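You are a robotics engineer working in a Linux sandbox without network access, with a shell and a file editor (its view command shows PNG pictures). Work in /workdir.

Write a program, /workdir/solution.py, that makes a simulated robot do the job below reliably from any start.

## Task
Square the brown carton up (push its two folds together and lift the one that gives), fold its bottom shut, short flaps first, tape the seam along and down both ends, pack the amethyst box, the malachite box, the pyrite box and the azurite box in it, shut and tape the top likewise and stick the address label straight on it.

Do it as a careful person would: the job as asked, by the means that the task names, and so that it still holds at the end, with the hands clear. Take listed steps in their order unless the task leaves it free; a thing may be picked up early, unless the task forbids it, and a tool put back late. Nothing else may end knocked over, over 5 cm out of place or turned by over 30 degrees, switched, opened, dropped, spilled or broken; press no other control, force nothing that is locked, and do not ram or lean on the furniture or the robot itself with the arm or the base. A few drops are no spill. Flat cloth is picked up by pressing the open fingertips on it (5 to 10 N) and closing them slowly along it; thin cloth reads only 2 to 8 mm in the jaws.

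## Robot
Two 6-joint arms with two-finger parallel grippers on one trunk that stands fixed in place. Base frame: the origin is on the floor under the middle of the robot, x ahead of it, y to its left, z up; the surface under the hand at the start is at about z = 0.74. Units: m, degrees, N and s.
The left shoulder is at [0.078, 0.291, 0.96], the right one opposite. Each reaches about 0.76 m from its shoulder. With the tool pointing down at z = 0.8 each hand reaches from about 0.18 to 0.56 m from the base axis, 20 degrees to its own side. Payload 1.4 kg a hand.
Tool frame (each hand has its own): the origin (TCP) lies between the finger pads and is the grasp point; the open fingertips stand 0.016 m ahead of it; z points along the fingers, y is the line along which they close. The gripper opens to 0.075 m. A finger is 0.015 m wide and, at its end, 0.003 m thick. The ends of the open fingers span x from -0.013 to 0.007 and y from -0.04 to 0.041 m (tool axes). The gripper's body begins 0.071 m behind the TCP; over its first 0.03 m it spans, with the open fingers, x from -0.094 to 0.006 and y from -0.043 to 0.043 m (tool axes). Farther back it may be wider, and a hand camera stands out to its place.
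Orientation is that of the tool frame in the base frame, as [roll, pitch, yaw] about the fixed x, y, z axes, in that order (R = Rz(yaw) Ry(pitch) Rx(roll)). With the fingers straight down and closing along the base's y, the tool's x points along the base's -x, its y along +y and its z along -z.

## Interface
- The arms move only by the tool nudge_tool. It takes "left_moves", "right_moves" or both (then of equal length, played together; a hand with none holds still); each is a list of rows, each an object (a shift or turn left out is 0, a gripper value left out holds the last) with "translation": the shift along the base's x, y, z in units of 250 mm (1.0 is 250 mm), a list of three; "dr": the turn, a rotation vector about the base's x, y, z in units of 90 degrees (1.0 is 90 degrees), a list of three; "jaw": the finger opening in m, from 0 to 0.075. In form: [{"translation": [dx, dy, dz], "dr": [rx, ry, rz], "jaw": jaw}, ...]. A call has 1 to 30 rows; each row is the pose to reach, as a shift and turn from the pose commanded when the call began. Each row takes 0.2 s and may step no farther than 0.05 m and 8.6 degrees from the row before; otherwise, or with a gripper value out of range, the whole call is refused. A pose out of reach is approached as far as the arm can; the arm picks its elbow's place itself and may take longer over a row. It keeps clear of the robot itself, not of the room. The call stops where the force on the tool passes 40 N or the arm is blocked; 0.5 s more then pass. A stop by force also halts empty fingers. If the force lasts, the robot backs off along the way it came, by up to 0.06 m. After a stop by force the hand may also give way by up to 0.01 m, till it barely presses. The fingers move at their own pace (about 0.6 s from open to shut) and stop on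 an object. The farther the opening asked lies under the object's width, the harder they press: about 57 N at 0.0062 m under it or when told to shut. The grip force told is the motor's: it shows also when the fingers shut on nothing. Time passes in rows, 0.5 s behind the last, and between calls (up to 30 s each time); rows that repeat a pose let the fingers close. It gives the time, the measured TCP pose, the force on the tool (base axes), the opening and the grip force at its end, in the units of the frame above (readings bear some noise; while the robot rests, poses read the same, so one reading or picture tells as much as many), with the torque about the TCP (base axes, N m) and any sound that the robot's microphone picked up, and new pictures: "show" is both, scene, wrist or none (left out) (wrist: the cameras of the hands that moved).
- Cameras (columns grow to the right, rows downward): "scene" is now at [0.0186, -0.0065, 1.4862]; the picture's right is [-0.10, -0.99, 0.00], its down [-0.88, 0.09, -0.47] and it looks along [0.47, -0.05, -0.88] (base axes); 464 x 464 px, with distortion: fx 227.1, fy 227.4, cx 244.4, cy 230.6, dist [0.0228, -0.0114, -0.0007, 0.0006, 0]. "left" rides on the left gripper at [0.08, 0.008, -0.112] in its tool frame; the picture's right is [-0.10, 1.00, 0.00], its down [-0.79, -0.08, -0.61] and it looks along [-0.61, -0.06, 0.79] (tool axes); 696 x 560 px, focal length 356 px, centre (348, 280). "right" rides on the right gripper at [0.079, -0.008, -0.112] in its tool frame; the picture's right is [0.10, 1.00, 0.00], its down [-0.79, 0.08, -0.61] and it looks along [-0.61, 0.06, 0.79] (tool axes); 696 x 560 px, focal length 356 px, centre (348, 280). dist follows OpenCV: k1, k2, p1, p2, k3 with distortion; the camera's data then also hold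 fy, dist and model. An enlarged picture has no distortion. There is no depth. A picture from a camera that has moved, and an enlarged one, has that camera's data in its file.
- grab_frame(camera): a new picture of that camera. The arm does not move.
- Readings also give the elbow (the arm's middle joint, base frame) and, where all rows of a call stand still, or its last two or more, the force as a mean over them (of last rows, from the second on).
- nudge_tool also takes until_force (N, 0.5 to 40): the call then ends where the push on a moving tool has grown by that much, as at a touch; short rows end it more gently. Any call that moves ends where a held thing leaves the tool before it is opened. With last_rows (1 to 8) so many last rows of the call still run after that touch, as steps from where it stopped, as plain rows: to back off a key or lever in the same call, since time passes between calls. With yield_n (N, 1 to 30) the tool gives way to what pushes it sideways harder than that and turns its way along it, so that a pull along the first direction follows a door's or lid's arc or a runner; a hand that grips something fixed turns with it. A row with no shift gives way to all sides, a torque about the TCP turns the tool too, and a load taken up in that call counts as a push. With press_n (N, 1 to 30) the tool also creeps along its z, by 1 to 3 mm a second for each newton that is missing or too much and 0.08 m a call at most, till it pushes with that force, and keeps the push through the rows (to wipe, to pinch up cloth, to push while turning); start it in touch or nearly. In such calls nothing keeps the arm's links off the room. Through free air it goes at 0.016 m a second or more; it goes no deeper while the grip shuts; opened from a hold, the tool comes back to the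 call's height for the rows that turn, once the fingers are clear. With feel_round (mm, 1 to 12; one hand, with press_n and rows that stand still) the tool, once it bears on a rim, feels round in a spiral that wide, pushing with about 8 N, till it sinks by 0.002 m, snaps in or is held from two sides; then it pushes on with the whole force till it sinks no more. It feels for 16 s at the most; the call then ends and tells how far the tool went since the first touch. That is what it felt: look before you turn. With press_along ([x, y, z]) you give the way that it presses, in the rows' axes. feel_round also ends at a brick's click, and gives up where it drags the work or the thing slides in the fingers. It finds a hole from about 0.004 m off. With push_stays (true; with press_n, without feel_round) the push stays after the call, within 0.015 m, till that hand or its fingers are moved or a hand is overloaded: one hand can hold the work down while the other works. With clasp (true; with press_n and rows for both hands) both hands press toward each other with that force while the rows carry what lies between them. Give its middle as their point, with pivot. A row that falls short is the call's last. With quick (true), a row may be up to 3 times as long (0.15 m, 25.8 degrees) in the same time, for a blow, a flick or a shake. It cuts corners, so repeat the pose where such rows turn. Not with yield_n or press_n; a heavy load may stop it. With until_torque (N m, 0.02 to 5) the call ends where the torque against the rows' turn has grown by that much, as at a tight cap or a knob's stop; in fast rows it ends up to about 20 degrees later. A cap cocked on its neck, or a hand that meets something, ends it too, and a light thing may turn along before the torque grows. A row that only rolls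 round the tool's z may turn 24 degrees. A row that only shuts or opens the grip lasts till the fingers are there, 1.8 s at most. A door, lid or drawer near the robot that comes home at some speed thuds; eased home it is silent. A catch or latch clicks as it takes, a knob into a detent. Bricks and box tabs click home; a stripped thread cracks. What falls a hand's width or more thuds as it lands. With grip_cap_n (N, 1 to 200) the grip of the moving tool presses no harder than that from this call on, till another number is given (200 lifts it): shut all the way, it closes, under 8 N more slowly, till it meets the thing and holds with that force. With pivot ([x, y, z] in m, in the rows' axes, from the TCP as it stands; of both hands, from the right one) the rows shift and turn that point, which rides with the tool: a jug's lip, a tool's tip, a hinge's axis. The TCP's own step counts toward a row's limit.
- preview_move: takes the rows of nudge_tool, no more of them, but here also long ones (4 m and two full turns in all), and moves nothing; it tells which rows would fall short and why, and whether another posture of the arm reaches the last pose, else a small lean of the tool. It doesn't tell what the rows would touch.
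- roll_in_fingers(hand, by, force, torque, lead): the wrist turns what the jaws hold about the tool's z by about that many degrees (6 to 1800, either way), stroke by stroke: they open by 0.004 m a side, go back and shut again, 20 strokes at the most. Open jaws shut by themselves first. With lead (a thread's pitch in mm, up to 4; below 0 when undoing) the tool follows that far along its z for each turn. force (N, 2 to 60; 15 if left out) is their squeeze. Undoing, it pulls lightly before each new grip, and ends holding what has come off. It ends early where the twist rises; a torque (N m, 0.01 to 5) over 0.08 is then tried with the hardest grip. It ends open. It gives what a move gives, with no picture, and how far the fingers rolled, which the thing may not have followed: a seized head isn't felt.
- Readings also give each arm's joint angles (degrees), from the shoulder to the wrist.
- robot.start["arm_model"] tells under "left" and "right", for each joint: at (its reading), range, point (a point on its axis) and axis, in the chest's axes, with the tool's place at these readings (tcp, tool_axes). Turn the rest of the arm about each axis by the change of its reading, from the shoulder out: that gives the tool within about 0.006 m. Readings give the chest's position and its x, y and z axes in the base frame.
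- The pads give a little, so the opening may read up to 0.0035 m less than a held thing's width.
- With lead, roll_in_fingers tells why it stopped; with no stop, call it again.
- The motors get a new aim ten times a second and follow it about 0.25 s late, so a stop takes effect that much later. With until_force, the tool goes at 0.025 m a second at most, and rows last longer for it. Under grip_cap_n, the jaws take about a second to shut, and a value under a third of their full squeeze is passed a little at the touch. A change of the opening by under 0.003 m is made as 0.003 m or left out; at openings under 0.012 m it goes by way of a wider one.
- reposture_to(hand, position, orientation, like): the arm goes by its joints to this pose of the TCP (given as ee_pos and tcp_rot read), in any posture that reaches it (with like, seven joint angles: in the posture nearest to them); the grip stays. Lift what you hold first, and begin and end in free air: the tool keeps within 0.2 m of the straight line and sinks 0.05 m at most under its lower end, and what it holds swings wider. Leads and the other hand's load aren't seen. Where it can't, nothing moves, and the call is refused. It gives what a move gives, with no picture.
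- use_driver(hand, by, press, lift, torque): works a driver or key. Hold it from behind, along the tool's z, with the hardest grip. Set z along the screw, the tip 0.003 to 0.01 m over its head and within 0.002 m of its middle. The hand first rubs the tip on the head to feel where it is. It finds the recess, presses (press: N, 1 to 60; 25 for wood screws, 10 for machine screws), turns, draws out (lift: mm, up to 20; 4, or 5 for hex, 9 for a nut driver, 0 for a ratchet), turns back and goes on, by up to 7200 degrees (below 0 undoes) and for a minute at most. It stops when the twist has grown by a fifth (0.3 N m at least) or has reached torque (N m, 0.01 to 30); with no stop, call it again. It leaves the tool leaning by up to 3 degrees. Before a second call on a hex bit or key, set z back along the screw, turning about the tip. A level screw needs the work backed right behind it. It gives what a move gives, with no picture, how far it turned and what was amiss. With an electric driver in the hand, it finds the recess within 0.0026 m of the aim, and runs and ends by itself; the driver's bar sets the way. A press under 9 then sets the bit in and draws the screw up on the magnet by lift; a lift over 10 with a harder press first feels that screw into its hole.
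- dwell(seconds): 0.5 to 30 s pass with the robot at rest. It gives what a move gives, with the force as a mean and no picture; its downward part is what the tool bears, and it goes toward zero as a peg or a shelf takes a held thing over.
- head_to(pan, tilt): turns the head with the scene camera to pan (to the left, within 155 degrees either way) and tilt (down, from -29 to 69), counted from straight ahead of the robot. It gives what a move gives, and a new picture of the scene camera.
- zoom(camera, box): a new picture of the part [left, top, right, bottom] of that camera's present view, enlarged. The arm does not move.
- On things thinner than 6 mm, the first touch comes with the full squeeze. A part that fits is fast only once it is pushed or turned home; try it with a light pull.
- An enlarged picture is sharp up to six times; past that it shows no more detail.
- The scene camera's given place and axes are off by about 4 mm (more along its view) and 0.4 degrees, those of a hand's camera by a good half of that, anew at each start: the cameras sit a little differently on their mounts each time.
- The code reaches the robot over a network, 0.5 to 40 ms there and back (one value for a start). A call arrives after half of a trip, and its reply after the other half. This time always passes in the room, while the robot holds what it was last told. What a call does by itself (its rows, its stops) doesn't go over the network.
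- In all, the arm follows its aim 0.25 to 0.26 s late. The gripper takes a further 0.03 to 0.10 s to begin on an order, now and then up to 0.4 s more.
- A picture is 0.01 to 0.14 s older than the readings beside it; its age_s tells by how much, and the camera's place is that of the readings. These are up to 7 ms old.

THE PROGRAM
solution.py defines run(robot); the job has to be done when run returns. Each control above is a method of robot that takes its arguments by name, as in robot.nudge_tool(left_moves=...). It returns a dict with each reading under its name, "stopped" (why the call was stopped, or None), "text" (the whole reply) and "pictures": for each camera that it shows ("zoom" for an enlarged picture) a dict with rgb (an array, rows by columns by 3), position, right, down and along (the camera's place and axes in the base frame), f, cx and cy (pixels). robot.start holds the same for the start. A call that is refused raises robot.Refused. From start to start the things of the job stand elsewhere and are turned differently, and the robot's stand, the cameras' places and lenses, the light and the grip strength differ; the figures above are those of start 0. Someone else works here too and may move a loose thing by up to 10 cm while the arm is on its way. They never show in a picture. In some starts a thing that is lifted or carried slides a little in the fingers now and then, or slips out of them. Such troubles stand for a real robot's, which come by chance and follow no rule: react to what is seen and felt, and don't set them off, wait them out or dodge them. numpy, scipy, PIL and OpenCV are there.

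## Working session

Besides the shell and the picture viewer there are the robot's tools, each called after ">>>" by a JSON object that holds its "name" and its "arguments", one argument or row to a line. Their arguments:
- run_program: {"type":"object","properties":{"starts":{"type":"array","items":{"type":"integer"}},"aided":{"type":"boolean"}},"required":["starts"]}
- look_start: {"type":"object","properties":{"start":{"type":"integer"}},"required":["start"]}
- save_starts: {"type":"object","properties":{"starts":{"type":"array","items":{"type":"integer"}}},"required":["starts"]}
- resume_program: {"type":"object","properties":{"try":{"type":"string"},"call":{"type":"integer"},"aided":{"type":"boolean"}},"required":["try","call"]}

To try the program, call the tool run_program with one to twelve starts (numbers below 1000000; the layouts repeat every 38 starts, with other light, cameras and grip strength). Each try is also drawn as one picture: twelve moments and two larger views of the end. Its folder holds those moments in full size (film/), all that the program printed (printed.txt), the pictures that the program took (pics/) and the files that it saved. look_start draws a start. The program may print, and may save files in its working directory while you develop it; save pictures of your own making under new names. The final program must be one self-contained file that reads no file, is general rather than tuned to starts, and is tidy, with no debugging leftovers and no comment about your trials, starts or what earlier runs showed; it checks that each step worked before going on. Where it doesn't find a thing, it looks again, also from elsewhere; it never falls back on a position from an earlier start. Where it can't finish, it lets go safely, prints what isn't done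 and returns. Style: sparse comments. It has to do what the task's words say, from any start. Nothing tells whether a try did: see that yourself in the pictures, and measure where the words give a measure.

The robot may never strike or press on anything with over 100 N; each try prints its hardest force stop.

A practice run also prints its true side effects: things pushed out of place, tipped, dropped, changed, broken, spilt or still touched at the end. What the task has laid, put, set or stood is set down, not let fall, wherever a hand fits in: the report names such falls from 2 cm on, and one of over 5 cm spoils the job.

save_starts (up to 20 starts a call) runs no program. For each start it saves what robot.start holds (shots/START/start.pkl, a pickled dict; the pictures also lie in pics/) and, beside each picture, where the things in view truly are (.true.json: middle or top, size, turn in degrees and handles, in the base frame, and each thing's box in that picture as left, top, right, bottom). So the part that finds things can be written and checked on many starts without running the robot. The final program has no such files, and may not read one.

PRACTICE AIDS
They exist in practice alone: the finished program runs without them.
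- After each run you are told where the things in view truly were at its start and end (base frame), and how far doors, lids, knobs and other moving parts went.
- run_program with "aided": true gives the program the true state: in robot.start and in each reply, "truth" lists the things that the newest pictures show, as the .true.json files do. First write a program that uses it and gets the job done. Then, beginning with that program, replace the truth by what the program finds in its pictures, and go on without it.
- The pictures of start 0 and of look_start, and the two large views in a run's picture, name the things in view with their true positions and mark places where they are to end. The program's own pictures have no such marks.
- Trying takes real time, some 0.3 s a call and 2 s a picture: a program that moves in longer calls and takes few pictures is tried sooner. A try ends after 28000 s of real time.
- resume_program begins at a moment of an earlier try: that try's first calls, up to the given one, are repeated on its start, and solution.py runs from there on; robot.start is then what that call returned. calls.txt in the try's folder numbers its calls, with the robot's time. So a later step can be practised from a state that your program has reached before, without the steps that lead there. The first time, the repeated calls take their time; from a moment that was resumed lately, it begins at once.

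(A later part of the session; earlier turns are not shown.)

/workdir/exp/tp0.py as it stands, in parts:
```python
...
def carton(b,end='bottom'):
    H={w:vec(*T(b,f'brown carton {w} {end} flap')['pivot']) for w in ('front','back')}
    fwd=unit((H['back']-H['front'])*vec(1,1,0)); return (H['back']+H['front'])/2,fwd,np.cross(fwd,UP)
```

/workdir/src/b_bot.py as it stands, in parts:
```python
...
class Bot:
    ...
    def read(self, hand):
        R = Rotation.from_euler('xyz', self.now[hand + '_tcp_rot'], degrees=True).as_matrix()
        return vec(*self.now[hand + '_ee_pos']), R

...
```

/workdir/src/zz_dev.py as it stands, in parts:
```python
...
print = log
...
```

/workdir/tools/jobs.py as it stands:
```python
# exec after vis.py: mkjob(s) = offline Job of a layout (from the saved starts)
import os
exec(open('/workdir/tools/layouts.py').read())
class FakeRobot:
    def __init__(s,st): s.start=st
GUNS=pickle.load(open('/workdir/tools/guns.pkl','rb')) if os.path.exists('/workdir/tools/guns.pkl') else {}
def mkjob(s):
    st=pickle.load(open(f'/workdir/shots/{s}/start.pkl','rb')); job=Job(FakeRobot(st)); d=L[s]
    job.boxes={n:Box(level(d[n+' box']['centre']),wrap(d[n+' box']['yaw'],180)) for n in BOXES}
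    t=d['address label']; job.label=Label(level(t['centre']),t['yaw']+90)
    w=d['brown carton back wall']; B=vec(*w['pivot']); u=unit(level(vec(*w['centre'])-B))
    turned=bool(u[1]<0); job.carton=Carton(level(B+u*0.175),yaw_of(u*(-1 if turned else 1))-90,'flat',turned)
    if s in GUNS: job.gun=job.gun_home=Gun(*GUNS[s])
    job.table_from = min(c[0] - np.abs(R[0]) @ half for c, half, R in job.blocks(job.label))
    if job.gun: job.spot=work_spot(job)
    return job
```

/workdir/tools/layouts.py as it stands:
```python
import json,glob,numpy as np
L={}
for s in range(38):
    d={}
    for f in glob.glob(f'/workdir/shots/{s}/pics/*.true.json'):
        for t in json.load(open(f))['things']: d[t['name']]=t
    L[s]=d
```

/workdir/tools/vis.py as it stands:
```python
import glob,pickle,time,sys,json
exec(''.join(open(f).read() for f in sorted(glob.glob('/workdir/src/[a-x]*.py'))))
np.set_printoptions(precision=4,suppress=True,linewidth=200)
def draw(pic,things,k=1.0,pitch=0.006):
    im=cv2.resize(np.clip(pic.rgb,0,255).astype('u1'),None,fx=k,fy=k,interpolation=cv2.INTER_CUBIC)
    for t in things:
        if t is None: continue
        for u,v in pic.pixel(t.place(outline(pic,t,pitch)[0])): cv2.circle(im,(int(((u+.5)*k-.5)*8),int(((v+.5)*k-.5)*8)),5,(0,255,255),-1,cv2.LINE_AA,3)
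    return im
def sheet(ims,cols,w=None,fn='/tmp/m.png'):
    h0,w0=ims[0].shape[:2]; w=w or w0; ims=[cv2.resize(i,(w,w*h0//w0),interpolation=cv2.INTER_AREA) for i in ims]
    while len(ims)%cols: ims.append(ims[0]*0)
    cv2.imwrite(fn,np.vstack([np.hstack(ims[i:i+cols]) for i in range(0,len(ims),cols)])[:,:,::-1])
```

View /workdir/runs/105_start23/film.png

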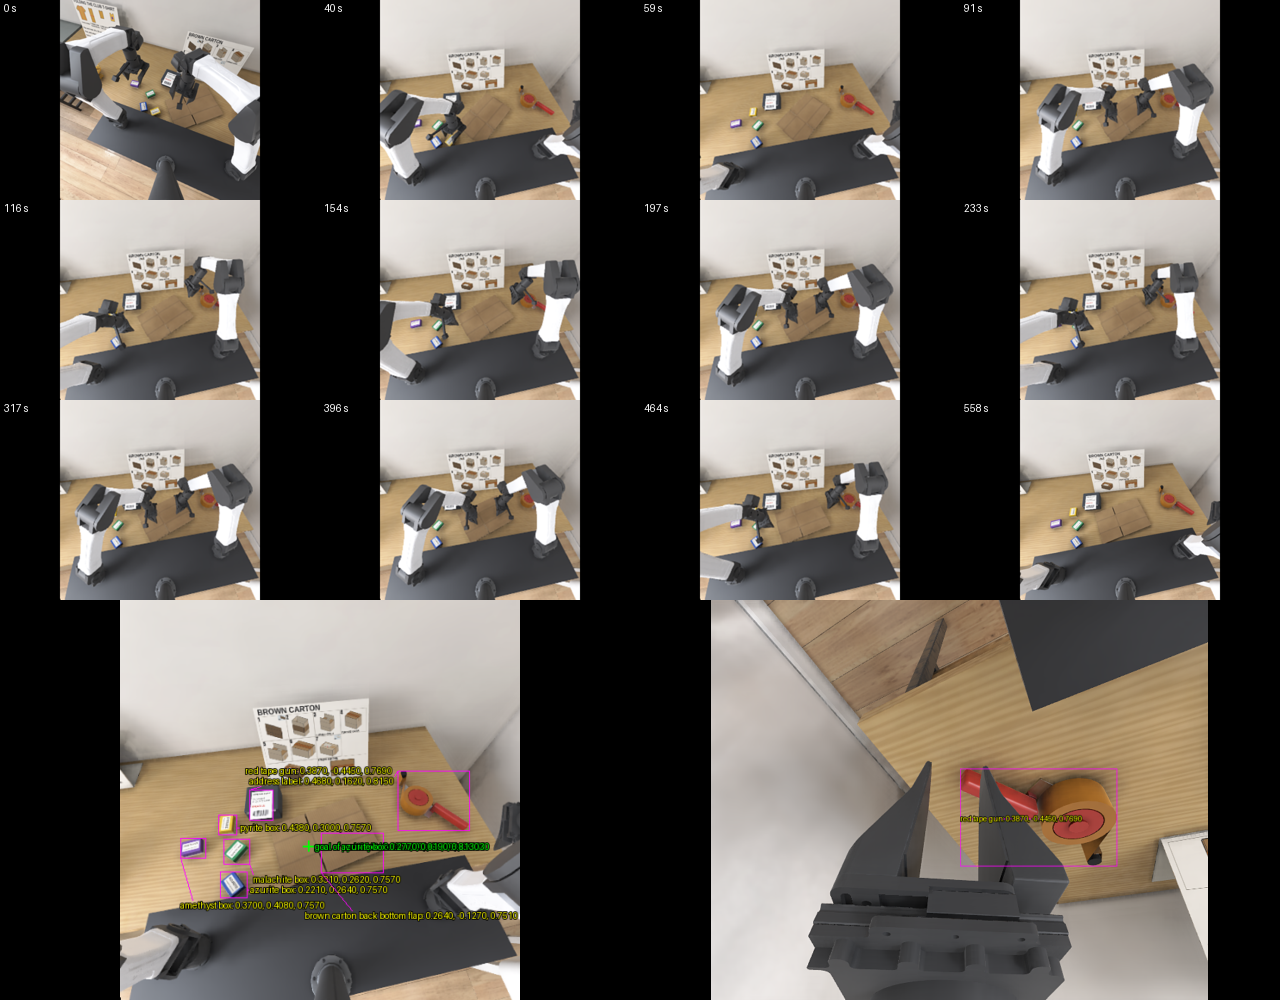

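```bash
cd /workdir && cat tools/dry.py; head -60 runs/105_start23/moves.txt | cut -c1-200
```

```text
# dry.py [starts]: whole job on a perfect robot without pictures; reports poses near the limits and arms that touch things or each other
import sys,glob,pickle,traceback,re as _re,builtins,time
args=sys.argv[1:]; sys.argv=sys.argv[:1]
src=''.join(open(f).read() for f in sorted(glob.glob('/workdir/src/*.py')) if 'zz_' not in f)
src=src.replace('raise Trouble(f\'there is no free','RAISE(f\'there is no free').replace("raise Trouble('the tape gun is out","RAISE('the tape gun is out").replace('raise Trouble(f\'the {name} box cannot','RAISE(f\'the {name} box cannot').replace("raise Trouble('there is no room","RAISE('there is no room")
src=src.replace('raise Trouble(','(').replace("            give_up(","            (").replace("        give_up(","        (").replace('folds.floor = felt','pass')
src=_re.sub(r"\n *print\('   .*","",src).replace("if bot.point('left', GRIP_AT)[2] - seen","if 1 or bot.point('left', GRIP_AT)[2] - seen")
exec(src); np.set_printoptions(precision=3,suppress=True,linewidth=200)
exec(open('/workdir/tools/jobs.py').read())
def RAISE(s): raise Trouble(s)
def who(): return '<'.join(f.name for f in traceback.extract_stack()[::-1] if f.name[0] not in '<_' and f.name not in ('who','go','play','main','note_bad'))[:44]
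BAD={}
def note_bad(kind,v,*more):
    k=kind+' '+who()
    if k not in BAD or v<BAD[k][0]: BAD[k]=(round(float(v)),*more)
TRUE={}
_loaded=loaded
def _play(self,paths,**o):
    n=len(next(iter(paths.values())))
    for h,path in paths.items():
        w=min(path,key=lambda p:room(h,p))
        if room(h,w)<1: note_bad('reach '+h,room(h,w),np.round(joints(h,w[0],w[1])[0]).astype(int).tolist())
    if 'travel' in who():
        for i in range(0,n,2):
            b={h:self.balls(h,paths[h][i] if h in paths else self.aim[h]) for h in HANDS}
            d=(np.linalg.norm(b['left'][0][:,None]-b['right'][0],axis=2)-b['left'][1][:,None]-b['right'][1]).min()
            if d<0.005: note_bad('arms',d*1000)
            for h in paths:
                g=gap(*b[h],JOB.label.blocks()[1:]+[k for t in JOB.boxes.values() for k in t.blocks()])
                if g<-0.001: note_bad('touch '+h,g*1000)
    for h,path in paths.items():
        self.aim[h]=path[-1][:2]
        for p in path:
            if p[2] is not None: self.now[h+'_width']=p[2]
Bot.play=_play; Bot.read=lambda s,h: s.aim[h] if hasattr(s,'aim') else (links(h,PARK)[4:]); Bot.wait=lambda s,t:None
Job.turn_head=Job.look=Job.look_from=lambda *a:None
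def _see(s,*o,**st): s.carton=replace(s.carton,**st); s.others=[]
Job.see_carton=_see; Job.look_round=lambda s:(s.park(),setattr(s,"packed",[n for n in BOXES if n not in s.boxes])); Job.boxes_stay=lambda s:True; Job.find=lambda s,n,f,last,span:last
fit=lambda pic,t,*a:(t,1); fit_rim=fit; shows_box=lies_inside=wall_is_taped=lambda *a:True; flap_stands=lambda *a:False; seam_is_taped=lambda p,c,pl:len(pl)>2
find_roller=lambda pic,P:P; held_label_twist=lambda p,P,y:0; find_label=lambda *a:Label(JOB.carton.centre,-90)
find_bias=lambda *a:np.zeros(3)
class P0:
    light=yellow=np.zeros((4,4))
    def shows(s,P,*a): return np.ones(len(P),bool)
    def sample(s,im,P): return np.ones(len(P))
Job.look=lambda *a:P0()
_mg=move_gun
def move_gun(job,there):
    if job.carton.stance=='flat': print('   moves gun first',there)
    _mg(job,there)
EDGE=pickle.load(open('/workdir/tools/edges.pkl','rb'))
def main(s,seed):
    global JOB
    job=JOB=mkjob(s); r=np.random.default_rng(seed); BAD.clear(); job.table_from=EDGE[s]+r.uniform(-0.012,0.012)
    cam=vec(*r.uniform(-0.012,0.012,2),0)
    for n in job.boxes: job.boxes[n]=replace(job.boxes[n],centre=job.boxes[n].centre-cam)
    job.carton=replace(job.carton,centre=job.carton.centre-cam); job.label=replace(job.label,centre=job.label.centre-cam)
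    job.bot.offset={h:cam+vec(*r.uniform(-0.006,0.006,2),0) for h in HANDS}
    G={0:(534,-539,5),1:(516,-538,3),2:(599,-492,11),4:(459,-404,11),5:(515,-501,3),7:(479,-500,35),8:(571,-428,32),10:(564,-498,-14),12:(517,-420,35),14:(514,-523,3),17:(392,-324,4),20:(594,-474,-7),21:(589,-500,7),25:(429,-457,11),33:(520,-447,11),34:(558,-540,8),6:(350,-520,20),9:(430,-580,20),16:(360,-540,0),18:(460,-500,12),19:(450,-550,20),24:(380,-470,-10),27:(470,-440,11),29:(460,-530,18),30:(350,-520,-10),31:(470,-350,20)}
    g=G.get(s) or (1000*(EDGE[s]+r.uniform(0.15,0.33)),1000*min(r.uniform(-0.56,-0.33),job.carton.centre[1]-0.27),r.uniform(-20,35))
    job.gun=job.gun_home=Gun(vec(g[0],g[1],0)/1000,g[2]); job.label_side=-1 if job.carton.turned else 1
    job.spot=work_spot(job); t=time.time(); head=f'{s} gun {np.round(g)} edge {EDGE[s]} spot {np.round(job.spot[:2],2)}'
    for what,step in STEPS[2:]:
        try: step(job)
        except Trouble as e: print(head,'TROUBLE',what,e); break
    print(head,f'{time.time()-t:.0f}s',*[f'\n     {k} {v}' for k,v in BAD.items()],flush=True)
for s in map(int,args or range(38)): main(s%38,s)
5 travel<survey l[145 485 932] e[1 -0 1] w75 r[142 -486 930] e[-1 -0 -1] w75    y-49 t0 W? B?/?/?/0 T?/?/?/? 
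7 travel<travel<park<look_round< l[145 485 932] e[1 -0 1] w75 r[142 -486 930] e[-1 -0 -1] w75    y-49 t0 W? B?/?/?/0 T?/?/?/? 
14 travel<travel<calibrate l[372 -52 818] e[2 -2 3] w0 r[371 -149 817] e[0 1 2] w0   C[350 -61 746] y-49 t0 W2 B0/?/0/0 T0/?/0/0 
15 settle<calibrate l[369 -49 814] e[-1 1 -1] w0   C[350 -61 746] y-49 t0 W2 B0/?/0/0 T0/?/0/0 
16 travel<travel<calibrate l[398 -8 813] e[-2 1 -2] w0 r[400 -188 816] e[-0 2 1] w0   C[350 -61 746] y-49 t0 W2 B0/?/0/0 T0/?/0/0 
16 settle<calibrate l[400 -10 816] e[0 -0 1] w0 r[400 -190 815] e[-0 0 0] w0   C[350 -61 746] y-49 t0 W2 B0/?/0/0 T0/?/0/0 
33 travel<travel<park<clear_boxes l[133 490 930] e[1 1 -0] w0 r[141 -490 930] e[3 -1 -1] w0    y-49 t0 W? B?/?/?/0 T?/?/?/? 
35 travel<travel<park<come_over_b r[141 -490 930] e[3 -1 -1] w0    y-49 t0 W? B?/?/?/0 T?/?/?/? 
37 travel<travel<come_over_box<ta l[210 178 817] e[-1 -1 0] w70   C[350 -61 746] y-49 t0 W2 B0/?/0/? T0/?/0/0 
40 take_box<clear_boxes<come_to_f l[201 174 788] e[1 -1 -0] w70   C[350 -61 746] y-49 t0 W2 B0/?/0/? T0/?/0/0 
42 take_box<clear_boxes<come_to_f l[196 176 754] e[1 -0 -1] w70   C[350 -61 746] y-49 t0 W2 B0/?/0/? T0/?/0/0 
45 grip<take_box<clear_boxes<come l[195 176 753] e[-0 -0 -1] w48   C[350 -61 746] y-49 t0 W2 B0/?/0/? T0/?/0/0 
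47 take_box<clear_boxes<come_to_f l[201 174 805] e[-2 -1 -4] w48   C[350 -61 746] y-49 t0 W2 B0/?/0/? T0/?/0/0 
50 travel<travel<put_box<clear_bo l[422 305 809] e[-0 1 -3] w48   C[386 -30 746] y-49 t0 W2 B0/?/0/0 T0/?/0/0 
52 put_box<clear_boxes<come_to_fo l[420 302 753] e[1 1 4] w48   C[386 -30 746] y-49 t0 W2 B0/?/0/0 T0/?/0/0 
54 grip<put_box<clear_boxes<come_ l[418 301 750] e[-1 1 1] w70   C[386 -30 746] y-49 t0 W2 B0/?/0/0 T0/?/0/0 
56 put_box<clear_boxes<come_to_fo l[422 304 811] e[-2 -1 -5] w70   C[386 -30 746] y-49 t0 W2 B0/?/0/0 T0/?/0/0 
59 travel<travel<park<look_round< l[133 489 931] e[1 -0 -0] w70 r[140 -490 930] e[2 -2 -1] w0    y-49 t0 W? B?/?/?/0 T?/?/?/? 
74 travel<travel<slide_flat<come_ l[270 -21 784] e[-0 -1 -0] w0 r[368 -142 784] e[1 -6 -1] w0   C[350 -61 746] y-49 t0 W2 B0/?/0/0 T0/?/0/0 
75 settle<slide_flat<come_to_fold r[366 -135 785] e[-1 1 -0] w0   C[350 -61 746] y-49 t0 W2 B0/?/0/0 T0/?/0/0 
77 slide_flat<come_to_folds<push_ l[271 -21 757] e[1 -9 14] w0 r[365 -137 752] e[4 6 6] w0   C[350 -61 746] y-49 t0 W2 B0/?/0/0 T0/?/0/0 
80 slide_flat<come_to_folds<push_ l[278 -12 758] e[-3 -9 11] w0 r[327 -152 752] e[21 12 7] w0   C[346 -65 746] y-59 t0 W2 B0/?/0/0 T0/?/0/0 
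82 slide_flat<come_to_folds<push_ l[283 -5 791] e[-5 -2 -4] w0 r[318 -149 792] e[-2 2 -3] w0   C[348 -64 746] y-60 t0 W2 B0/?/0/0 T0/?/0/0 
83 travel<travel<come_to_folds<pu l[287 122 802] e[-2 -3 -1] w0 r[373 -267 807] e[1 2 1] w12   C[348 -64 746] y-60 t0 W2 B0/?/0/0 T0/?/0/? 
84 settle<come_to_folds<push_open l[288 125 803] e[-1 0 -0] w0 r[372 -268 806] e[-1 1 0] w12   C[348 -64 746] y-60 t0 W2 B0/?/0/0 T0/?/0/? 
85 travel<travel<slide_flat<come_ l[276 -6 785] e[-1 4 1] w0 r[348 -140 784] e[-1 2 -1] w0   C[348 -64 746] y-60 t0 W2 B0/?/0/0 T0/?/0/0 
86 settle<slide_flat<come_to_fold l[277 -10 784] e[1 -0 -0] w0 r[349 -143 784] e[-0 -1 -0] w0   C[348 -64 746] y-60 t0 W2 B0/?/0/0 T0/?/0/0 
87 slide_flat<come_to_folds<push_ l[279 -11 757] e[3 -9 14] w0 r[348 -147 752] e[3 1 5] w0   C[348 -64 746] y-60 t0 W2 B0/?/0/0 T0/?/0/0 
89 slide_flat<come_to_folds<push_ l[281 -10 757] e[-3 -9 11] w0 r[331 -156 752] e[20 7 7] w0   C[346 -66 746] y-62 t0 W2 B0/?/0/0 T0/?/0/0 
91 slide_flat<come_to_folds<push_ l[287 -5 791] e[-1 -2 -3] w0 r[319 -152 792] e[-1 -2 -3] w0   C[347 -64 746] y-64 t0 W2 B0/?/0/0 T0/?/0/0 
92 travel<travel<come_to_folds<pu l[290 122 801] e[1 -2 -2] w0 r[372 -270 809] e[-1 -1 3] w12   C[347 -64 746] y-64 t0 W2 B0/?/0/0 T0/?/0/? 
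93 settle<come_to_folds<push_open l[288 124 803] e[-1 0 -0] w0 r[373 -270 805] e[0 -0 -1] w12   C[347 -64 746] y-64 t0 W2 B0/?/0/0 T0/?/0/? 
95 travel<travel<slide_flat<come_ l[280 -4 786] e[1 3 2] w0 r[345 -143 782] e[1 -1 -3] w0   C[347 -64 746] y-64 t0 W2 B0/?/0/0 T0/?/0/0 
95 settle<slide_flat<come_to_fold l[281 -7 784] e[2 0 -0] w0 r[345 -143 785] e[-0 -0 0] w0   C[347 -64 746] y-64 t0 W2 B0/?/0/0 T0/?/0/0 
97 slide_flat<come_to_folds<push_ l[280 -7 757] e[2 -9 14] w0 r[345 -146 752] e[3 3 5] w0   C[347 -64 746] y-64 t0 W2 B0/?/0/0 T0/?/0/0 
99 slide_flat<come_to_folds<push_ l[281 -7 757] e[-3 -6 11] w0 r[329 -153 752] e[18 9 7] w0   C[344 -66 746] y-65 t0 W2 B0/?/0/0 T0/?/0/0 
101 slide_flat<come_to_folds<push_ l[283 -6 792] e[-5 -3 -3] w0 r[318 -152 791] e[-1 -1 -4] w0   C[344 -66 746] y-66 t0 W2 B0/?/0/0 T0/?/0/0 
102 travel<travel<come_to_folds<pu l[289 120 801] e[0 -4 -2] w0 r[373 -270 805] e[0 -0 -1] w12   C[344 -66 746] y-66 t0 W2 B0/?/0/0 T0/?/0/0 
103 settle<come_to_folds<push_open l[288 125 804] e[-0 1 0] w0   C[344 -66 746] y-66 t0 W2 B0/?/0/0 T0/?/0/0 
105 push_open<square_up l[254 118 762] e[4 2 6] w0 r[417 -250 758] e[-0 -0 0] w12   C[344 -66 746] y-66 t0 W2 B0/?/0/0 T0/?/0/0 
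105 push_open<square_up l[254 118 762] e[4 2 6] w0 r[417 -250 758] e[-0 -0 0] w12   C[344 -66 746] y-66 t0 W2 B0/?/0/0 T0/?/0/0 
107 push_open<square_up l[254 118 762] e[0 0 0] w0 r[418 -250 744] e[1 -0 6] w12   C[344 -66 746] y-66 t0 W2 B0/?/0/0 T0/?/0/0 
107 push_open<square_up l[254 118 762] e[0 0 0] w0 r[418 -250 744] e[1 -0 6] w12   C[344 -66 746] y-66 t0 W2 B0/?/0/0 T0/?/0/0 
107 push_open<square_up l[254 118 762] e[0 0 0] w0 r[418 -250 744] e[1 -0 6] w12   C[344 -66 746] y-66 t0 W2 B0/?/0/0 T0/?/0/0 
108 draw_back<try_to<let_go_safely l[252 120 764] e[-2 1 -3] w0   C[344 -66 746] y-66 t0 W2 B0/?/0/0 T0/?/0/0 
109 draw_back<try_to<let_go_safely l[243 140 809] e[-2 1 -2] w0   C[344 -66 746] y-66 t0 W2 B0/?/0/0 T0/?/0/0 
110 draw_back<try_to<let_go_safely l[241 139 848] e[-3 1 -4] w0   C[344 -66 746] y-66 t0 W2 B0/?/0/0 T0/?/0/0 
112 draw_back<try_to<let_go_safely r[415 -250 745] e[-3 -0 -4] w12   C[344 -66 746] y-66 t0 W2 B0/?/0/0 T0/?/0/0 
113 grip<draw_back<try_to<let_go_s r[413 -245 749] e[-5 5 -0] w30   C[344 -66 746] y-66 t0 W2 B0/?/0/0 T0/?/0/0 
114 draw_back<try_to<let_go_safely r[424 -267 790] e[-2 2 -4] w30   C[344 -66 746] y-66 t0 W2 B0/?/0/0 T0/?/0/0 
116 draw_back<try_to<let_go_safely r[424 -268 830] e[-2 2 -5] w30   C[344 -66 746] y-66 t0 W2 B0/?/0/0 T0/?/0/0 
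119 travel<travel<park<try_to<let_ l[134 488 928] e[2 -1 -3] w0 r[139 -486 930] e[2 3 -1] w30    y-66 t0 W? B?/?/?/0 T?/?/?/? 
120 settle<try_to<let_go_safely<re l[131 490 930] e[-1 1 -0] w0 r[137 -489 930] e[-0 0 -0] w30    y-66 t0 W? B?/?/?/0 T?/?/?/? 
120 travel<travel<park<look_round< l[131 490 930] e[-1 1 -0] w0 r[137 -489 930] e[-1 -0 -1] w30    y-66 t0 W? B?/?/?/0 T?/?/?/? 
138 travel<travel<slide_flat<come_ l[272 -5 788] e[-4 3 3] w0 r[337 -148 785] e[-2 -2 1] w0   C[344 -66 746] y-66 t0 W2 B0/?/0/0 T0/?/0/0 
138 settle<slide_flat<come_to_fold l[275 -9 784] e[-1 -1 -0] w0 r[339 -145 785] e[-0 -0 0] w0   C[344 -66 746] y-66 t0 W2 B0/?/0/0 T0/?/0/0 
140 slide_flat<come_to_folds<push_ l[278 -10 757] e[2 -9 14] w0 r[340 -148 751] e[3 4 5] w0   C[344 -66 746] y-66 t0 W2 B0/?/0/0 T0/?/0/0 
142 slide_flat<come_to_folds<push_ l[279 -9 757] e[-8 -9 12] w0 r[336 -151 752] e[19 9 6] w0   C[345 -67 746] y-66 t0 W2 B0/?/0/0 T0/?/0/0 
144 slide_flat<come_to_folds<push_ l[284 -5 791] e[-4 -2 -4] w0 r[318 -150 790] e[-1 -0 -4] w0   C[345 -66 746] y-66 t0 W2 B0/?/0/0 T0/?/0/0 
145 travel<travel<come_to_folds<pu l[289 122 803] e[0 -2 -1] w0 r[372 -267 805] e[-0 3 -1] w12   C[345 -66 746] y-66 t0 W2 B0/?/0/0 T0/?/0/0 
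```

```bash
cd /workdir && for d in runs/096_start* runs/105_start*; do n=$(grep -c 'travel<travel<slide_flat' $d/moves.txt); echo -n "$d slides=$n $(grep ' cam ' $d/log.txt | cut -c1-60) :"; grep -E 'travel<travel<(come_to_folds|slide_flat)' $d/moves.txt | head -8 | grep -oE '(slide|come)|C\[[^]]*\] y[-0-9]*' | tr '\n' ' '; echo; done; cat tools/jobs.py; python3 - <<'E'
import sys; sys.argv=sys.argv[:1]
exec(open('/workdir/tools/vis.py').read()); exec(open('/workdir/tools/jobs.py').read())
print([(s,round(mkjob(s).carton.yaw)) for s in range(38)])
E
```

```text
runs/096_start11 slides=4   cam [-7 -2] flat [385 -252] 0 False spot [380 -110] edge 0 :slide come C[380 -255 746] y-90 slide come C[380 -255 746] y-90 come C[369 -211 746] y-89 slide come C[369 -211 746] y-89 come C[370 -205 746] y-88 slide come C[370 -205 746] y-88 come C[370 -202 746] y-88 
runs/096_start13 slides=3   cam [-5 4] flat [350 -251] -22 False spot [370 -90] edge 0 :slide come C[344 -247 746] y-112 come C[354 -181 746] y-92 slide come C[354 -181 746] y-92 come C[359 -176 746] y-90 slide come C[359 -176 746] y-90 come C[359 -174 746] y-88 
runs/096_start15 slides=0   cam [-2 -5] flat [429 -215] -10 False spot [350 -120] edge :
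runs/096_start16 slides=3   cam [-3 0] flat [420 -197] 22 False spot [370 -100] edge 0 :slide come C[419 -195 746] y-68 come C[374 -197 746] y-80 slide come C[374 -197 746] y-80 come C[375 -197 746] y-80 slide come C[375 -197 746] y-80 come C[374 -198 746] y-80 
runs/096_start17 slides=2   cam [-8 -5] flat [322 -53] 23 False spot [370 -70] edge 0. :slide come C[316 -57 746] y-67 come C[352 -124 746] y-101 slide come C[352 -124 746] y-101 come C[343 -134 746] y-101 
runs/096_start19 slides=4   cam [-4 -4] flat [393 -282] 12 False spot [370 -110] edge  :slide come C[390 -286 746] y-79 slide come C[390 -286 746] y-79 come C[370 -215 746] y-84 slide come C[370 -215 746] y-84 come C[370 -215 746] y-84 slide come C[370 -215 746] y-84 come C[370 -215 746] y-84 
runs/096_start29 slides=1   cam [3 -2] flat [333 -230] -7 False spot [340 -160] edge 0 :slide come C[338 -230 746] y-98 come C[340 -282 746] y-90 
runs/096_start3 slides=1   cam [-7 5] flat [429 -180] -11 False spot [370 -110] edge  :slide come C[422 -173 746] y-101 come C[379 -202 746] y-94 
runs/096_start30 slides=0   cam [-1 4] flat [312 -180] 22 False spot [350 -100] edge 0 :
runs/096_start5 slides=3   cam [0 6] flat [402 -237] -23 False spot [370 -110] edge 0 :slide come C[401 -230 746] y-114 come C[388 -207 746] y-101 slide come C[388 -207 746] y-101 come C[388 -207 746] y-100 slide come C[388 -207 746] y-100 come C[386 -206 746] y-99 
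runs/096_start6 slides=5   cam [2 9] flat [323 -198] 9 False spot [360 -120] edge 0.1 :slide come C[324 -189 746] y-81 come C[340 -228 746] y-85 slide come C[340 -228 746] y-85 come C[340 -228 746] y-85 slide come C[340 -228 746] y-85 come C[340 -229 746] y-85 slide come C[340 -229 746] y-85 come C[340 -230 746] y-85 
runs/096_start9 slides=3   cam [7 7] flat [388 -317] -3 False spot [340 -140] edge 0. :slide come C[396 -304 746] y-93 come C[330 -222 746] y-94 slide come C[330 -222 746] y-94 come C[330 -219 746] y-94 slide come C[330 -219 746] y-94 come C[330 -215 746] y-94 
runs/105_start11 slides=4   cam [-7 -2] flat [383 -253] 1 False spot [380 -110] edge 0 :slide come C[380 -255 746] y-90 slide come C[380 -255 746] y-90 come C[372 -209 746] y-88 slide come C[372 -209 746] y-88 come C[371 -200 746] y-86 slide come C[371 -200 746] y-86 come C[371 -200 746] y-86 
runs/105_start15 slides=1   cam [-2 -4] flat [431 -215] -10 False spot [350 -120] edge :slide come C[429 -217 746] y-100 come C[368 -199 746] y-92 
runs/105_start18 slides=2   cam [9 5] flat [421 -208] 0 False spot [370 -70] edge 0.24 :slide come C[430 -205 746] y-90 come C[384 -157 746] y-82 slide come C[384 -157 746] y-82 come C[380 -152 746] y-81 
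runs/105_start22 slides=1   cam [-3 -1] flat [468 -168] 17 False spot [390 -70] edge 0 :slide come C[465 -167 746] y-74 come C[391 -169 746] y-87 
runs/105_start23 slides=22   cam [11 -6] flat [339 -59] 41 False spot [370 -70] edge 0. :slide come C[350 -61 746] y-49 come C[348 -64 746] y-60 slide come C[348 -64 746] y-60 come C[347 -64 746] y-64 slide come C[347 -64 746] y-64 come C[344 -66 746] y-66 slide come C[344 -66 746] y-66 come C[345 -66 746] y-66 
runs/105_start24 slides=2   cam [-4 -2] flat [418 -202] 6 False spot [370 -100] edge 0 :slide come C[415 -196 746] y-84 come C[370 -124 746] y-80 slide come C[370 -124 746] y-80 come C[367 -107 746] y-80 
runs/105_start26 slides=1   cam [-4 3] flat [436 -126] -28 False spot [370 -70] edge 0 :slide come C[432 -122 746] y-118 come C[388 -159 746] y-104 
runs/105_start30 slides=1   cam [-1 4] flat [313 -180] 21 False spot [350 -100] edge 0 :slide come C[312 -175 746] y-68 come C[376 -229 746] y-98 
# exec after vis.py: mkjob(s) = offline Job of a layout (from the saved starts)
import os
exec(open('/workdir/tools/layouts.py').read())
class FakeRobot:
    def __init__(s,st): s.start=st
GUNS=pickle.load(open('/workdir/tools/guns.pkl','rb')) if os.path.exists('/workdir/tools/guns.pkl') else {}
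def mkjob(s):
    st=pickle.load(open(f'/workdir/shots/{s}/start.pkl','rb')); job=Job(FakeRobot(st)); d=L[s]
    job.boxes={n:Box(level(d[n+' box']['centre']),wrap(d[n+' box']['yaw'],180)) for n in BOXES}
    t=d['address label']; job.label=Label(level(t['centre']),t['yaw']+90)
    w=d['brown carton back wall']; B=vec(*w['pivot']); u=unit(level(vec(*w['centre'])-B))
    turned=bool(u[1]<0); job.carton=Carton(level(B+u*0.175),yaw_of(u*(-1 if turned else 1))-90,'flat',turned)
    if s in GUNS: job.gun=job.gun_home=Gun(*GUNS[s])
    job.table_from = min(c[0] - np.abs(R[0]) @ half for c, half, R in job.blocks(job.label))
    if job.gun: job.spot=work_spot(job)
    return job
[(0, 8), (1, 7), (2, 3), (3, -11), (4, 0), (5, -25), (6, 9), (7, 14), (8, -38), (9, -3), (10, 7), (11, -1), (12, 20), (13, -22), (14, -5), (15, -10), (16, 21), (17, 23), (18, 0), (19, 12), (20, 1), (21, -8), (22, 16), (23, 40), (24, 6), (25, 0), (26, -28), (27, 0), (28, 6), (29, -8), (30, 22), (31, 30), (32, -1), (33, -1), (34, 14), (35, 19), (36, 10), (37, 9)]
```

```bash
cd /workdir && grep -E 'push_open<|give_up' runs/105_start23/moves.txt | grep -v -E 'travel|settle|slide' | tail -32 | cut -c1-170; echo; grep -E '^[0-9]+ push_open<' runs/105_start24/moves.txt | cut -c1-170 | head -14
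```

```text
167 push_open<square_up l[259 120 763] e[0 0 0] w0 r[412 -252 744] e[-0 0 6] w12   C[345 -66 746] y-67 t0 W2 B0/?/0/0 T0/?/0/0 
167 push_open<square_up l[259 120 763] e[0 0 0] w0 r[412 -252 744] e[-0 0 6] w12   C[345 -66 746] y-67 t0 W2 B0/?/0/0 T0/?/0/0 
167 push_open<square_up l[259 120 763] e[0 0 0] w0 r[412 -252 744] e[-0 0 6] w12   C[345 -66 746] y-67 t0 W2 B0/?/0/0 T0/?/0/0 
225 push_open<square_up l[263 121 759] e[4 1 4] w0 r[408 -256 760] e[1 -2 2] w12   C[345 -68 746] y-69 t0 W2 B0/?/0/0 T0/?/0/0 
227 push_open<square_up l[263 121 759] e[0 0 0] w0 r[408 -256 744] e[1 -2 7] w12   C[345 -68 746] y-69 t0 W2 B0/?/0/0 T0/?/0/0 
227 push_open<square_up l[263 121 759] e[0 0 0] w0 r[408 -256 744] e[1 -2 7] w12   C[345 -68 746] y-69 t0 W2 B0/?/0/0 T0/?/0/0 
227 push_open<square_up l[263 121 759] e[0 0 0] w0 r[408 -256 744] e[1 -2 7] w12   C[345 -68 746] y-69 t0 W2 B0/?/0/0 T0/?/0/0 
285 push_open<square_up l[264 122 757] e[0 1 1] w0 r[400 -256 761] e[-2 1 3] w12   C[346 -68 746] y-70 t0 W2 B0/?/0/0 T0/?/0/0 
287 push_open<square_up l[265 121 756] e[0 0 0] w0 r[402 -256 743] e[-0 2 5] w12   C[346 -68 746] y-70 t0 W2 B0/?/0/0 T0/?/0/0 
287 push_open<square_up l[265 121 756] e[0 0 0] w0 r[402 -256 743] e[-0 2 5] w12   C[346 -68 746] y-70 t0 W2 B0/?/0/0 T0/?/0/0 
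287 push_open<square_up l[265 121 756] e[0 0 0] w0 r[402 -256 743] e[-0 2 5] w12   C[346 -68 746] y-70 t0 W2 B0/?/0/0 T0/?/0/0 
344 push_open<square_up l[264 121 757] e[-1 -0 2] w0 r[398 -260 759] e[-1 -1 1] w12   C[344 -69 746] y-71 t0 W2 B0/?/0/0 T0/?/0/0 
346 push_open<square_up l[264 121 757] e[0 0 0] w0 r[399 -260 744] e[0 -1 6] w12   C[344 -69 746] y-71 t0 W2 B0/?/0/0 T0/?/0/0 
346 push_open<square_up l[264 121 757] e[0 0 0] w0 r[399 -260 744] e[0 -1 6] w12   C[344 -69 746] y-71 t0 W2 B0/?/0/0 T0/?/0/0 
346 push_open<square_up l[264 121 757] e[0 0 0] w0 r[399 -260 744] e[0 -1 6] w12   C[344 -69 746] y-71 t0 W2 B0/?/0/0 T0/?/0/0 
403 push_open<square_up l[270 123 759] e[2 1 3] w0 r[398 -258 756] e[-0 0 -2] w12   C[344 -69 746] y-71 t0 W2 B0/?/0/0 T0/?/0/0 
404 push_open<square_up l[269 124 751] e[1 1 16] w0 r[399 -257 744] e[1 1 6] w12   C[344 -69 746] y-71 t0 W2 B0/?/0/0 T0/?/0/0 
404 push_open<square_up l[269 124 751] e[1 1 16] w0 r[399 -257 744] e[1 1 6] w12   C[344 -69 746] y-71 t0 W2 B0/?/0/0 T0/?/0/0 
407 push_open<square_up l[297 85 777] e[-1 4 12] w0 r[377 -213 746] e[5 -3 -2] w12   C[333 -36 746] y-73 t0 W2 B0/?/0/0 T0/?/0/0 
408 give_up<push_open<square_up l[270 119 763] e[-0 2 12] w0 r[394 -247 744] e[-3 6 0] w12   C[333 -36 746] y-73 t0 W2 B0/?/0/0 T0/?/0/0 
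456 push_open<square_up l[281 128 771] e[0 2 15] w0 r[377 -264 759] e[0 0 1] w12   C[338 -69 746] y-76 t0 W2 B0/?/0/0 T0/?/0/0 
458 push_open<square_up l[281 127 751] e[1 0 15] w0 r[380 -264 743] e[2 0 5] w12   C[338 -69 746] y-76 t0 W2 B0/?/0/0 T0/?/0/0 
460 push_open<square_up l[302 88 773] e[-1 4 11] w0 r[358 -219 748] e[3 -3 0] w12   C[330 -38 746] y-78 t0 W2 B0/?/0/0 T0/?/0/0 
461 give_up<push_open<square_up l[282 123 764] e[-0 1 13] w0 r[377 -257 745] e[1 3 1] w12   C[330 -38 746] y-78 t0 W2 B0/?/0/0 T0/?/0/0 
498 push_open<square_up l[272 127 771] e[-0 2 16] w0 r[373 -267 759] e[-0 -3 2] w12   C[336 -69 746] y-76 t0 W2 B0/?/0/0 T0/?/0/0 
499 push_open<square_up l[272 126 751] e[-0 1 16] w0 r[375 -267 744] e[2 -3 6] w12   C[336 -69 746] y-76 t0 W2 B0/?/0/0 T0/?/0/0 
501 push_open<square_up l[295 88 774] e[-2 4 12] w0 r[354 -221 750] e[3 -4 2] w12   C[332 -49 746] y-79 t0 W2 B0/?/0/0 T0/?/0/0 
503 give_up<push_open<square_up l[274 122 763] e[1 1 12] w0 r[373 -260 747] e[1 -1 3] w12   C[332 -49 746] y-79 t0 W2 B0/?/0/0 T0/?/0/0 
541 push_open<square_up l[279 124 771] e[1 1 15] w0 r[378 -267 762] e[1 1 4] w12   C[340 -72 746] y-76 t0 W2 B0/?/0/0 T0/?/0/0 
542 push_open<square_up l[279 123 751] e[1 1 16] w0 r[379 -266 743] e[3 1 5] w12   C[340 -72 746] y-76 t0 W2 B0/?/0/0 T0/?/0/0 
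544 push_open<square_up l[299 83 775] e[-2 2 13] w0 r[358 -220 749] e[4 -2 2] w12   C[332 -42 746] y-78 t0 W2 B0/?/0/0 T0/?/0/0 
546 give_up<push_open<square_up l[280 118 764] e[0 -0 13] w0 r[377 -260 745] e[1 3 1] w12   C[332 -42 746] y-78 t0 W2 B0/?/0/0 T0/?/0/0 

130 push_open<square_up l[333 88 760] e[0 1 4] w0 r[402 -309 761] e[0 1 3] w12   C[367 -107 746] y-80 t0 W2 B0/?/0/0 T0/?/0/0 
131 push_open<square_up l[334 87 747] e[1 0 12] w0 r[403 -310 747] e[1 -0 9] w12   C[367 -107 746] y-80 t0 W2 B0/?/0/0 T0/?/0/0 
133 push_open<square_up l[336 66 751] e[-12 23 -5] w0 r[398 -290 749] e[15 -29 -1] w12   C[366 -106 746] y-80 t0 W2 B0/?/0/0 T0/?/0/0 
134 push_open<square_up l[337 65 752] e[-24 48 -24] w0 r[397 -288 755] e[25 -53 -24] w11   C[366 -106 748] y-80 t0 W4 B0/?/0/0 T0/?/0/0 
136 push_open<square_up l[338 64 752] e[-32 71 -46] w0 r[397 -285 760] e[34 -72 -32] w11   C[366 -106 751] y-80 t0 W6 B0/?/0/0 T0/?/0/0 
137 push_open<square_up l[338 64 751] e[-29 62 -38] w0 r[395 -284 782] e[26 -63 -24] w11   C[365 -105 762] y-80 t0 W16 B0/?/0/0 T0/?/0/0 
138 push_open<square_up l[337 66 751] e[-22 44 -23] w0 r[393 -271 815] e[17 -43 -12] w11   C[364 -96 779] y-80 t0 W30 B0/?/0/0 T0/?/0/0 
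139 push_open<square_up l[337 68 750] e[-15 29 -14] w0 r[390 -249 844] e[9 -26 -6] w12   C[362 -85 794] y-80 t0 W46 B0/?/0/0 T0/?/0/0 
141 push_open<square_up l[335 69 749] e[-6 12 -2] w0 r[370 -145 884] e[-0 -7 -1] w12   C[352 -32 814] y-81 t1 W96 B0/?/0/0 T1/?/0/0 
143 push_open<square_up r[371 -142 882] e[1 -0 14] w12   C[352 -30 814] y-81 t0 W98 B0/?/0/0 T4/?/0/0 
144 push_open<square_up l[329 91 797] e[-2 -1 1] w0   C[352 -30 813] y-81 t0 W97 B0/?/0/0 T1/?/0/0 
150 push_open<square_up r[356 -63 846] e[2 -6 18] w12   C[345 10 793] y-81 t0 W135 B0/?/0/0 T1/?/0/0 
165 push_open<square_up r[377 -175 932] e[-1 1 -3] w12   C[353 -35 814] y-81 t0 W92 B0/?/0/0 T1/?/0/0 
```

```bash
cd /workdir && cat tools/ed.py && grep -n "LIES\|leaning" src/*.py | grep -v "^src/f_open" && sed -n '/^def find_gun/,/^def find_label/p' src/d_eye.py
```

```text
def sub(p,a,b,new):
    p='/workdir/src/'+p+'.py'; s=open(p).read(); i=s.index(a); j=s.index(b,i+1) if b else len(s); open(p,'w').write(s[:i]+new+s[j:])
def rep(p,a,b):
    p='/workdir/src/'+p+'.py'; s=open(p).read(); assert s.count(a)==1,(p,a,s.count(a)); open(p,'w').write(s.replace(a,b))
src/c_things.py:12:LIES = {'flat': (0, 0, 0.769), 'flipped': (180, 4.5, 0.767), 'roller up': (-90, 20.7, 0.789), 'roller down': (90, 6.7, 0.786),
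src/c_things.py:13:        'leaning': (-103, 20.7, 0.794)}
src/c_things.py:88:        return rot(EY, -LIES[self.lie][1]) @ rot(EX, LIES[self.lie][0])
src/c_things.py:95:        return point @ self.tilt.T + UP * LIES[self.lie][2]
src/d_eye.py:240:        for blob, lie, sign in itertools.product(blobs(red, 60), list(LIES)[:4], (1, -1)):
src/h_boxes.py:176:    """The left hand with its camera outside the nearer long wall, leaning only as far as its reach asks."""
src/i_tape.py:33:        if gun.lie != 'leaning':
src/i_tape.py:50:CARRYING = {lie: [GunGrip(vec(along, -0.017, high), rot(EX, LIES[lie][0]) @ down(0, lean, side) @ rot(UP, turn))
src/i_tape.py:163:    places = [Gun(vec(x, y, 0), yaw, 'leaning') for x in (0.42, 0.47, 0.52) for y in (-0.38, -0.44, -0.5) for yaw in range(-150, 1, 25)]
def find_gun(pics):
    """The tape gun: flat, by its red hub and its red handle; else by its handle and the best match of its outline."""
    handle, tries = dots(rectangle(0.05, 0.005, 0.008), 0.01)[0] + HANDLE, []
    reds = [(pic, cv2.morphologyEx(pic.mask('red').astype(np.float32), cv2.MORPH_OPEN, np.ones((7, 7), np.uint8))) for pic in pics]
    for pic, red in reds:
        for blob in blobs(red, 60):
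            hub, _, length, width = footprint(pic, blob, 0.795)
            if 0.055 < width and length < 0.09 and on_table(hub):
                guns = [Gun(hub - rot(UP, yaw) @ ROLL, yaw) for yaw in range(-180, 180, 2)]
                covers = [pic.sample(red, gun.at(handle)).mean() for gun in guns]
                if max(covers) > 0.7:
                    tries.append(fit(pic, guns[np.argmax(covers)], 0.006, 7))
    for pic, red in reds if best_fit(tries, 0.62) is None else []:
        for blob, lie, sign in itertools.product(blobs(red, 60), list(LIES)[:4], (1, -1)):
            middle, yaw, length, width = footprint(pic, blob, 0.768)
            if 0.06 < length < 0.2 and width < 0.065 and on_table(middle):
                ends = {s: Gun(np.zeros(3), 0, lie).local(HANDLE + EX * 0.06 * s) for s in (-1, 1)}
                tail, neck = (pic.point(pic.pixel(level(middle + heading(yaw) * sign * s * (length / 2 - 0.008), 0.768)), end[2])
                              for s, end in ends.items())
                yaw = np.degrees(np.arctan2(*(neck - tail)[1::-1]))
                gun, score = fit(pic, Gun(level(tail - rot(UP, yaw) @ ends[-1]), yaw, lie), 0.03, 20)
                tries.append((gun, score * (0.5 + 0.5 * pic.shows(gun.at(dots(circle(ROLL, 0.055), 1)[0])).mean())))
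    return best_fit(tries, 0.45)


def find_tip(pic, P, R):
    """The tip of the dark, closed fingers that are thought to end at P."""
    size = int(0.003 * pic.scale(P)) | 1
    grey = (pic.light < -0.1) & (np.abs(pic.yellow) < 0.19) & (np.abs(pic.red) < 0.12)
    dark = cv2.morphologyEx(grey.astype(np.uint8), cv2.MORPH_OPEN, np.ones((size, size), np.uint8))
    way = unit(pic.pixel(P + R[:, 2] * 0.01) - pic.pixel(P))
    fingers = max(blobs(dark, 60), default=None,
                  key=lambda blob: cv2.pointPolygonTest(blob, tuple(pic.pixel(P - R[:, 2] * 0.06).astype(np.float32)), True))
    if fingers is None:
        return None
    fingers = fingers[np.linalg.norm(fingers - pic.pixel(P), axis=1) < 0.04 * pic.scale(P)]
    end = fingers[fingers @ way > np.max(fingers @ way, initial=-1e9) - 0.003 * pic.scale(P)]
    seen = pic.point(end.mean(axis=0), P[2] - SAG) if len(end) else None
    return seen if seen is not None and apart(seen, P) < 0.03 else None


def find_roller(pic, P):
    """The black end of the gun's roller, which is thought to be at P."""
    size = int(0.004 * pic.scale(P)) | 1
    black = (pic.light < -0.8) & (np.abs(pic.yellow) < 0.22) & (np.abs(pic.red) < 0.2)
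    black = cv2.morphologyEx(black.astype(np.uint8), cv2.MORPH_OPEN, np.ones((size, size), np.uint8))
    spots = [pic.point(cv2.minEnclosingCircle(blob)[0], P[2]) for blob in blobs(black, 12)
             if cv2.minEnclosingCircle(blob)[1] < 0.018 * pic.scale(P)]
    seen = min(spots, key=lambda spot: apart(spot, P), default=None)
    return seen if seen is not None and apart(seen, P) < 0.06 else None


def roughness(pic, grain):
    """High (up to 1) on the corrugated edges of card."""
    fine = np.abs(pic.light - cv2.GaussianBlur(pic.light, (0, 0), grain))
    return cv2.GaussianBlur(fine / (fine + 0.15), (0, 0), 0.8 * grain)


def flap_stands(pic, carton, k):
    """Whether the corrugated edge of an upper flap shows where it would if that stood up."""
    rough, scores = roughness(pic, 2), []
    for angle in range(-12, 22 if k in (NEAR, FAR) else 40, 2):
        middle, half, R = replace(carton, flaps=(angle,) * 4).parts()[3 * k + 1]
        rim = carton.place(middle + R[:, 2] * half[2] + np.outer(np.linspace(-0.9, 0.9, 21), R[:, 0] * half[0]))
        scores.append(np.median(pic.sample(rough, rim)))
    print('   rim', k, round(float(max(scores)), 2))
    return max(scores) > 0.38


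def lies_inside(pic, carton, name):
    """Whether the box's colour shows over the floor of the open carton."""
    grid = np.stack(np.meshgrid(np.arange(-0.068, 0.069, 0.003), np.arange(-0.1, 0.101, 0.003), TABLE + 0.042), axis=-1)
    floor = replace(carton, centre=level(carton.centre)).place(grid.reshape(-1, 3))
    return pic.sample(pic.mask(name).astype(np.float32), floor[pic.shows(floor)]).sum() > 12


def held_label_twist(pic, P, yaw):
    """How far the label that is held at P is turned from this yaw, if its edge in the fingers shows."""
    paper = cv2.morphologyEx(pic.mask('white').astype(np.uint8), cv2.MORPH_OPEN, np.ones((3, 3), np.uint8))
    for blob in sorted(blobs(paper, 100), key=cv2.contourArea, reverse=True):
        x, y, _ = ((pic.point(blob, P[2] - SAG) - P) @ rot(UP, yaw)).T
        a, b = np.argmax(y - 2 * x), np.argmax(-y - 2 * x)
        print('   blob', mm((x.mean(), y.mean(), np.ptp(x), np.ptp(y))), mm((x[a], y[a], x[b], y[b])))
        if apart((x.mean(), y.mean()), (0.03, 0)) < 0.06 and min(np.ptp(x), np.ptp(y)) > 0.025:
            whole = abs(y[a] - y[b] - LABEL[1]) < 0.015 and abs(x[a] + x[b] + 0.03) < 0.06
            return np.degrees(np.arctan2(x[b] - x[a], y[a] - y[b])) * whole
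    return 0.0


def fit_rim(pic, carton):
    """Shifts and turns the open carton till the corrugated edges of its flaps match a close picture."""
    rough = roughness(pic, 3)
    points = dots(rectangle(WIDTH / 2, LENGTH / 2, carton.hinge + FLAP - 0.002), 0.008)[0]
    points = points[pic.shows(carton.place(points))]
    if len(points) < 25:
        return carton, 0.0
    for step, count in ((0.003, 7), (0.001, 3)):
        line, yaws = np.arange(-count, count + 1) * step, carton.yaw + np.arange(-4, 5) * step * 600
        shifts = np.stack(np.meshgrid(line, line, np.arange(-3, 4) * step * 1.5), axis=-1).reshape(-1, 3)
        scores = np.array([pic.sample(rough, carton.centre + points @ rot(UP, a).T + shifts[:, None]).mean(axis=1) for a in yaws])
        i, j = np.unravel_index(scores.argmax(), scores.shape)
        carton = replace(carton, centre=carton.centre + shifts[j], yaw=yaws[i])
    return carton, scores[i, j]


def seam_is_taped(pic, carton, places):
    """Whether the seam is more orange than the card beside it at all these places."""
    def tone(right, lines):
        return np.median(pic.sample(pic.red + pic.yellow, np.array([carton.at(right, ahead, 0.002) for ahead in lines])))
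    print('   seam', *[round(float(tone(right, np.linspace(-0.012, 0.012, 8)) - tone(right, (-0.05, -0.04, 0.04, 0.05))), 2) for right in places])
    return all(tone(right, np.linspace(-0.012, 0.012, 8)) > tone(right, (-0.05, -0.04, 0.04, 0.05)) + 0.12 for right in places)


def wall_is_taped(pic, carton):
    """Whether the tape runs well down the right end wall, from where the picture shows its upper edge."""
    depths, lines = np.arange(-0.03, 0.1, 0.002), np.arange(-0.06, 0.061, 0.004)
    wall = np.array([[carton.at(LENGTH / 2 + 0.002, ahead, -depth) for ahead in lines] for depth in depths])
    tone, light = pic.sample(pic.red + pic.yellow, wall), pic.sample(pic.light, wall)
    middle = max(range(9, 22), key=lambda i: tone[15:45, i - 5:i + 6].sum())
    beside = [middle - 9, middle - 8, middle + 8, middle + 9]
    edge = 2 + np.abs(light[3:29, beside] - light[1:27, beside]).sum(axis=1).argmax()
    taped = np.median(tone[:, middle - 3:middle + 4], axis=1) > np.median(tone[edge + 4:edge + 25, beside]) + 0.15
    print('   wall', round(lines[middle], 3), round(depths[edge], 3), ''.join('#' if t else '.' for t in taped[edge:]))
    run = max(re.finditer('1+|$', ''.join(map(str, taped.astype(int)))), key=lambda found: len(found[0]))
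    return run.start() <= edge + 9 and run.end() > max(edge, run.start()) + 20


def fit_carton(pic, guess, wide):
    ranges = ((0.004, 3), (0.025, 12), (0.11, 45))[:2 + wide]
    carton, score = max((fit(pic, guess, reach, swing) for reach, swing in ranges), key=lambda t: t[1])
    if guess.stance != 'upright' and guess.flaps[NEAR] < 30:
        for skews, reach, swing in ((np.arange(-24, 25, 8), 0.008, 8), (np.arange(-3, 4, 3), 0.003, 2)):
            carton, score = max((fit(pic, replace(carton, skew=carton.skew + a), reach, swing) for a in skews), key=lambda t: t[1])
    return replace(carton, yaw=wrap(carton.yaw, 180)), score
```

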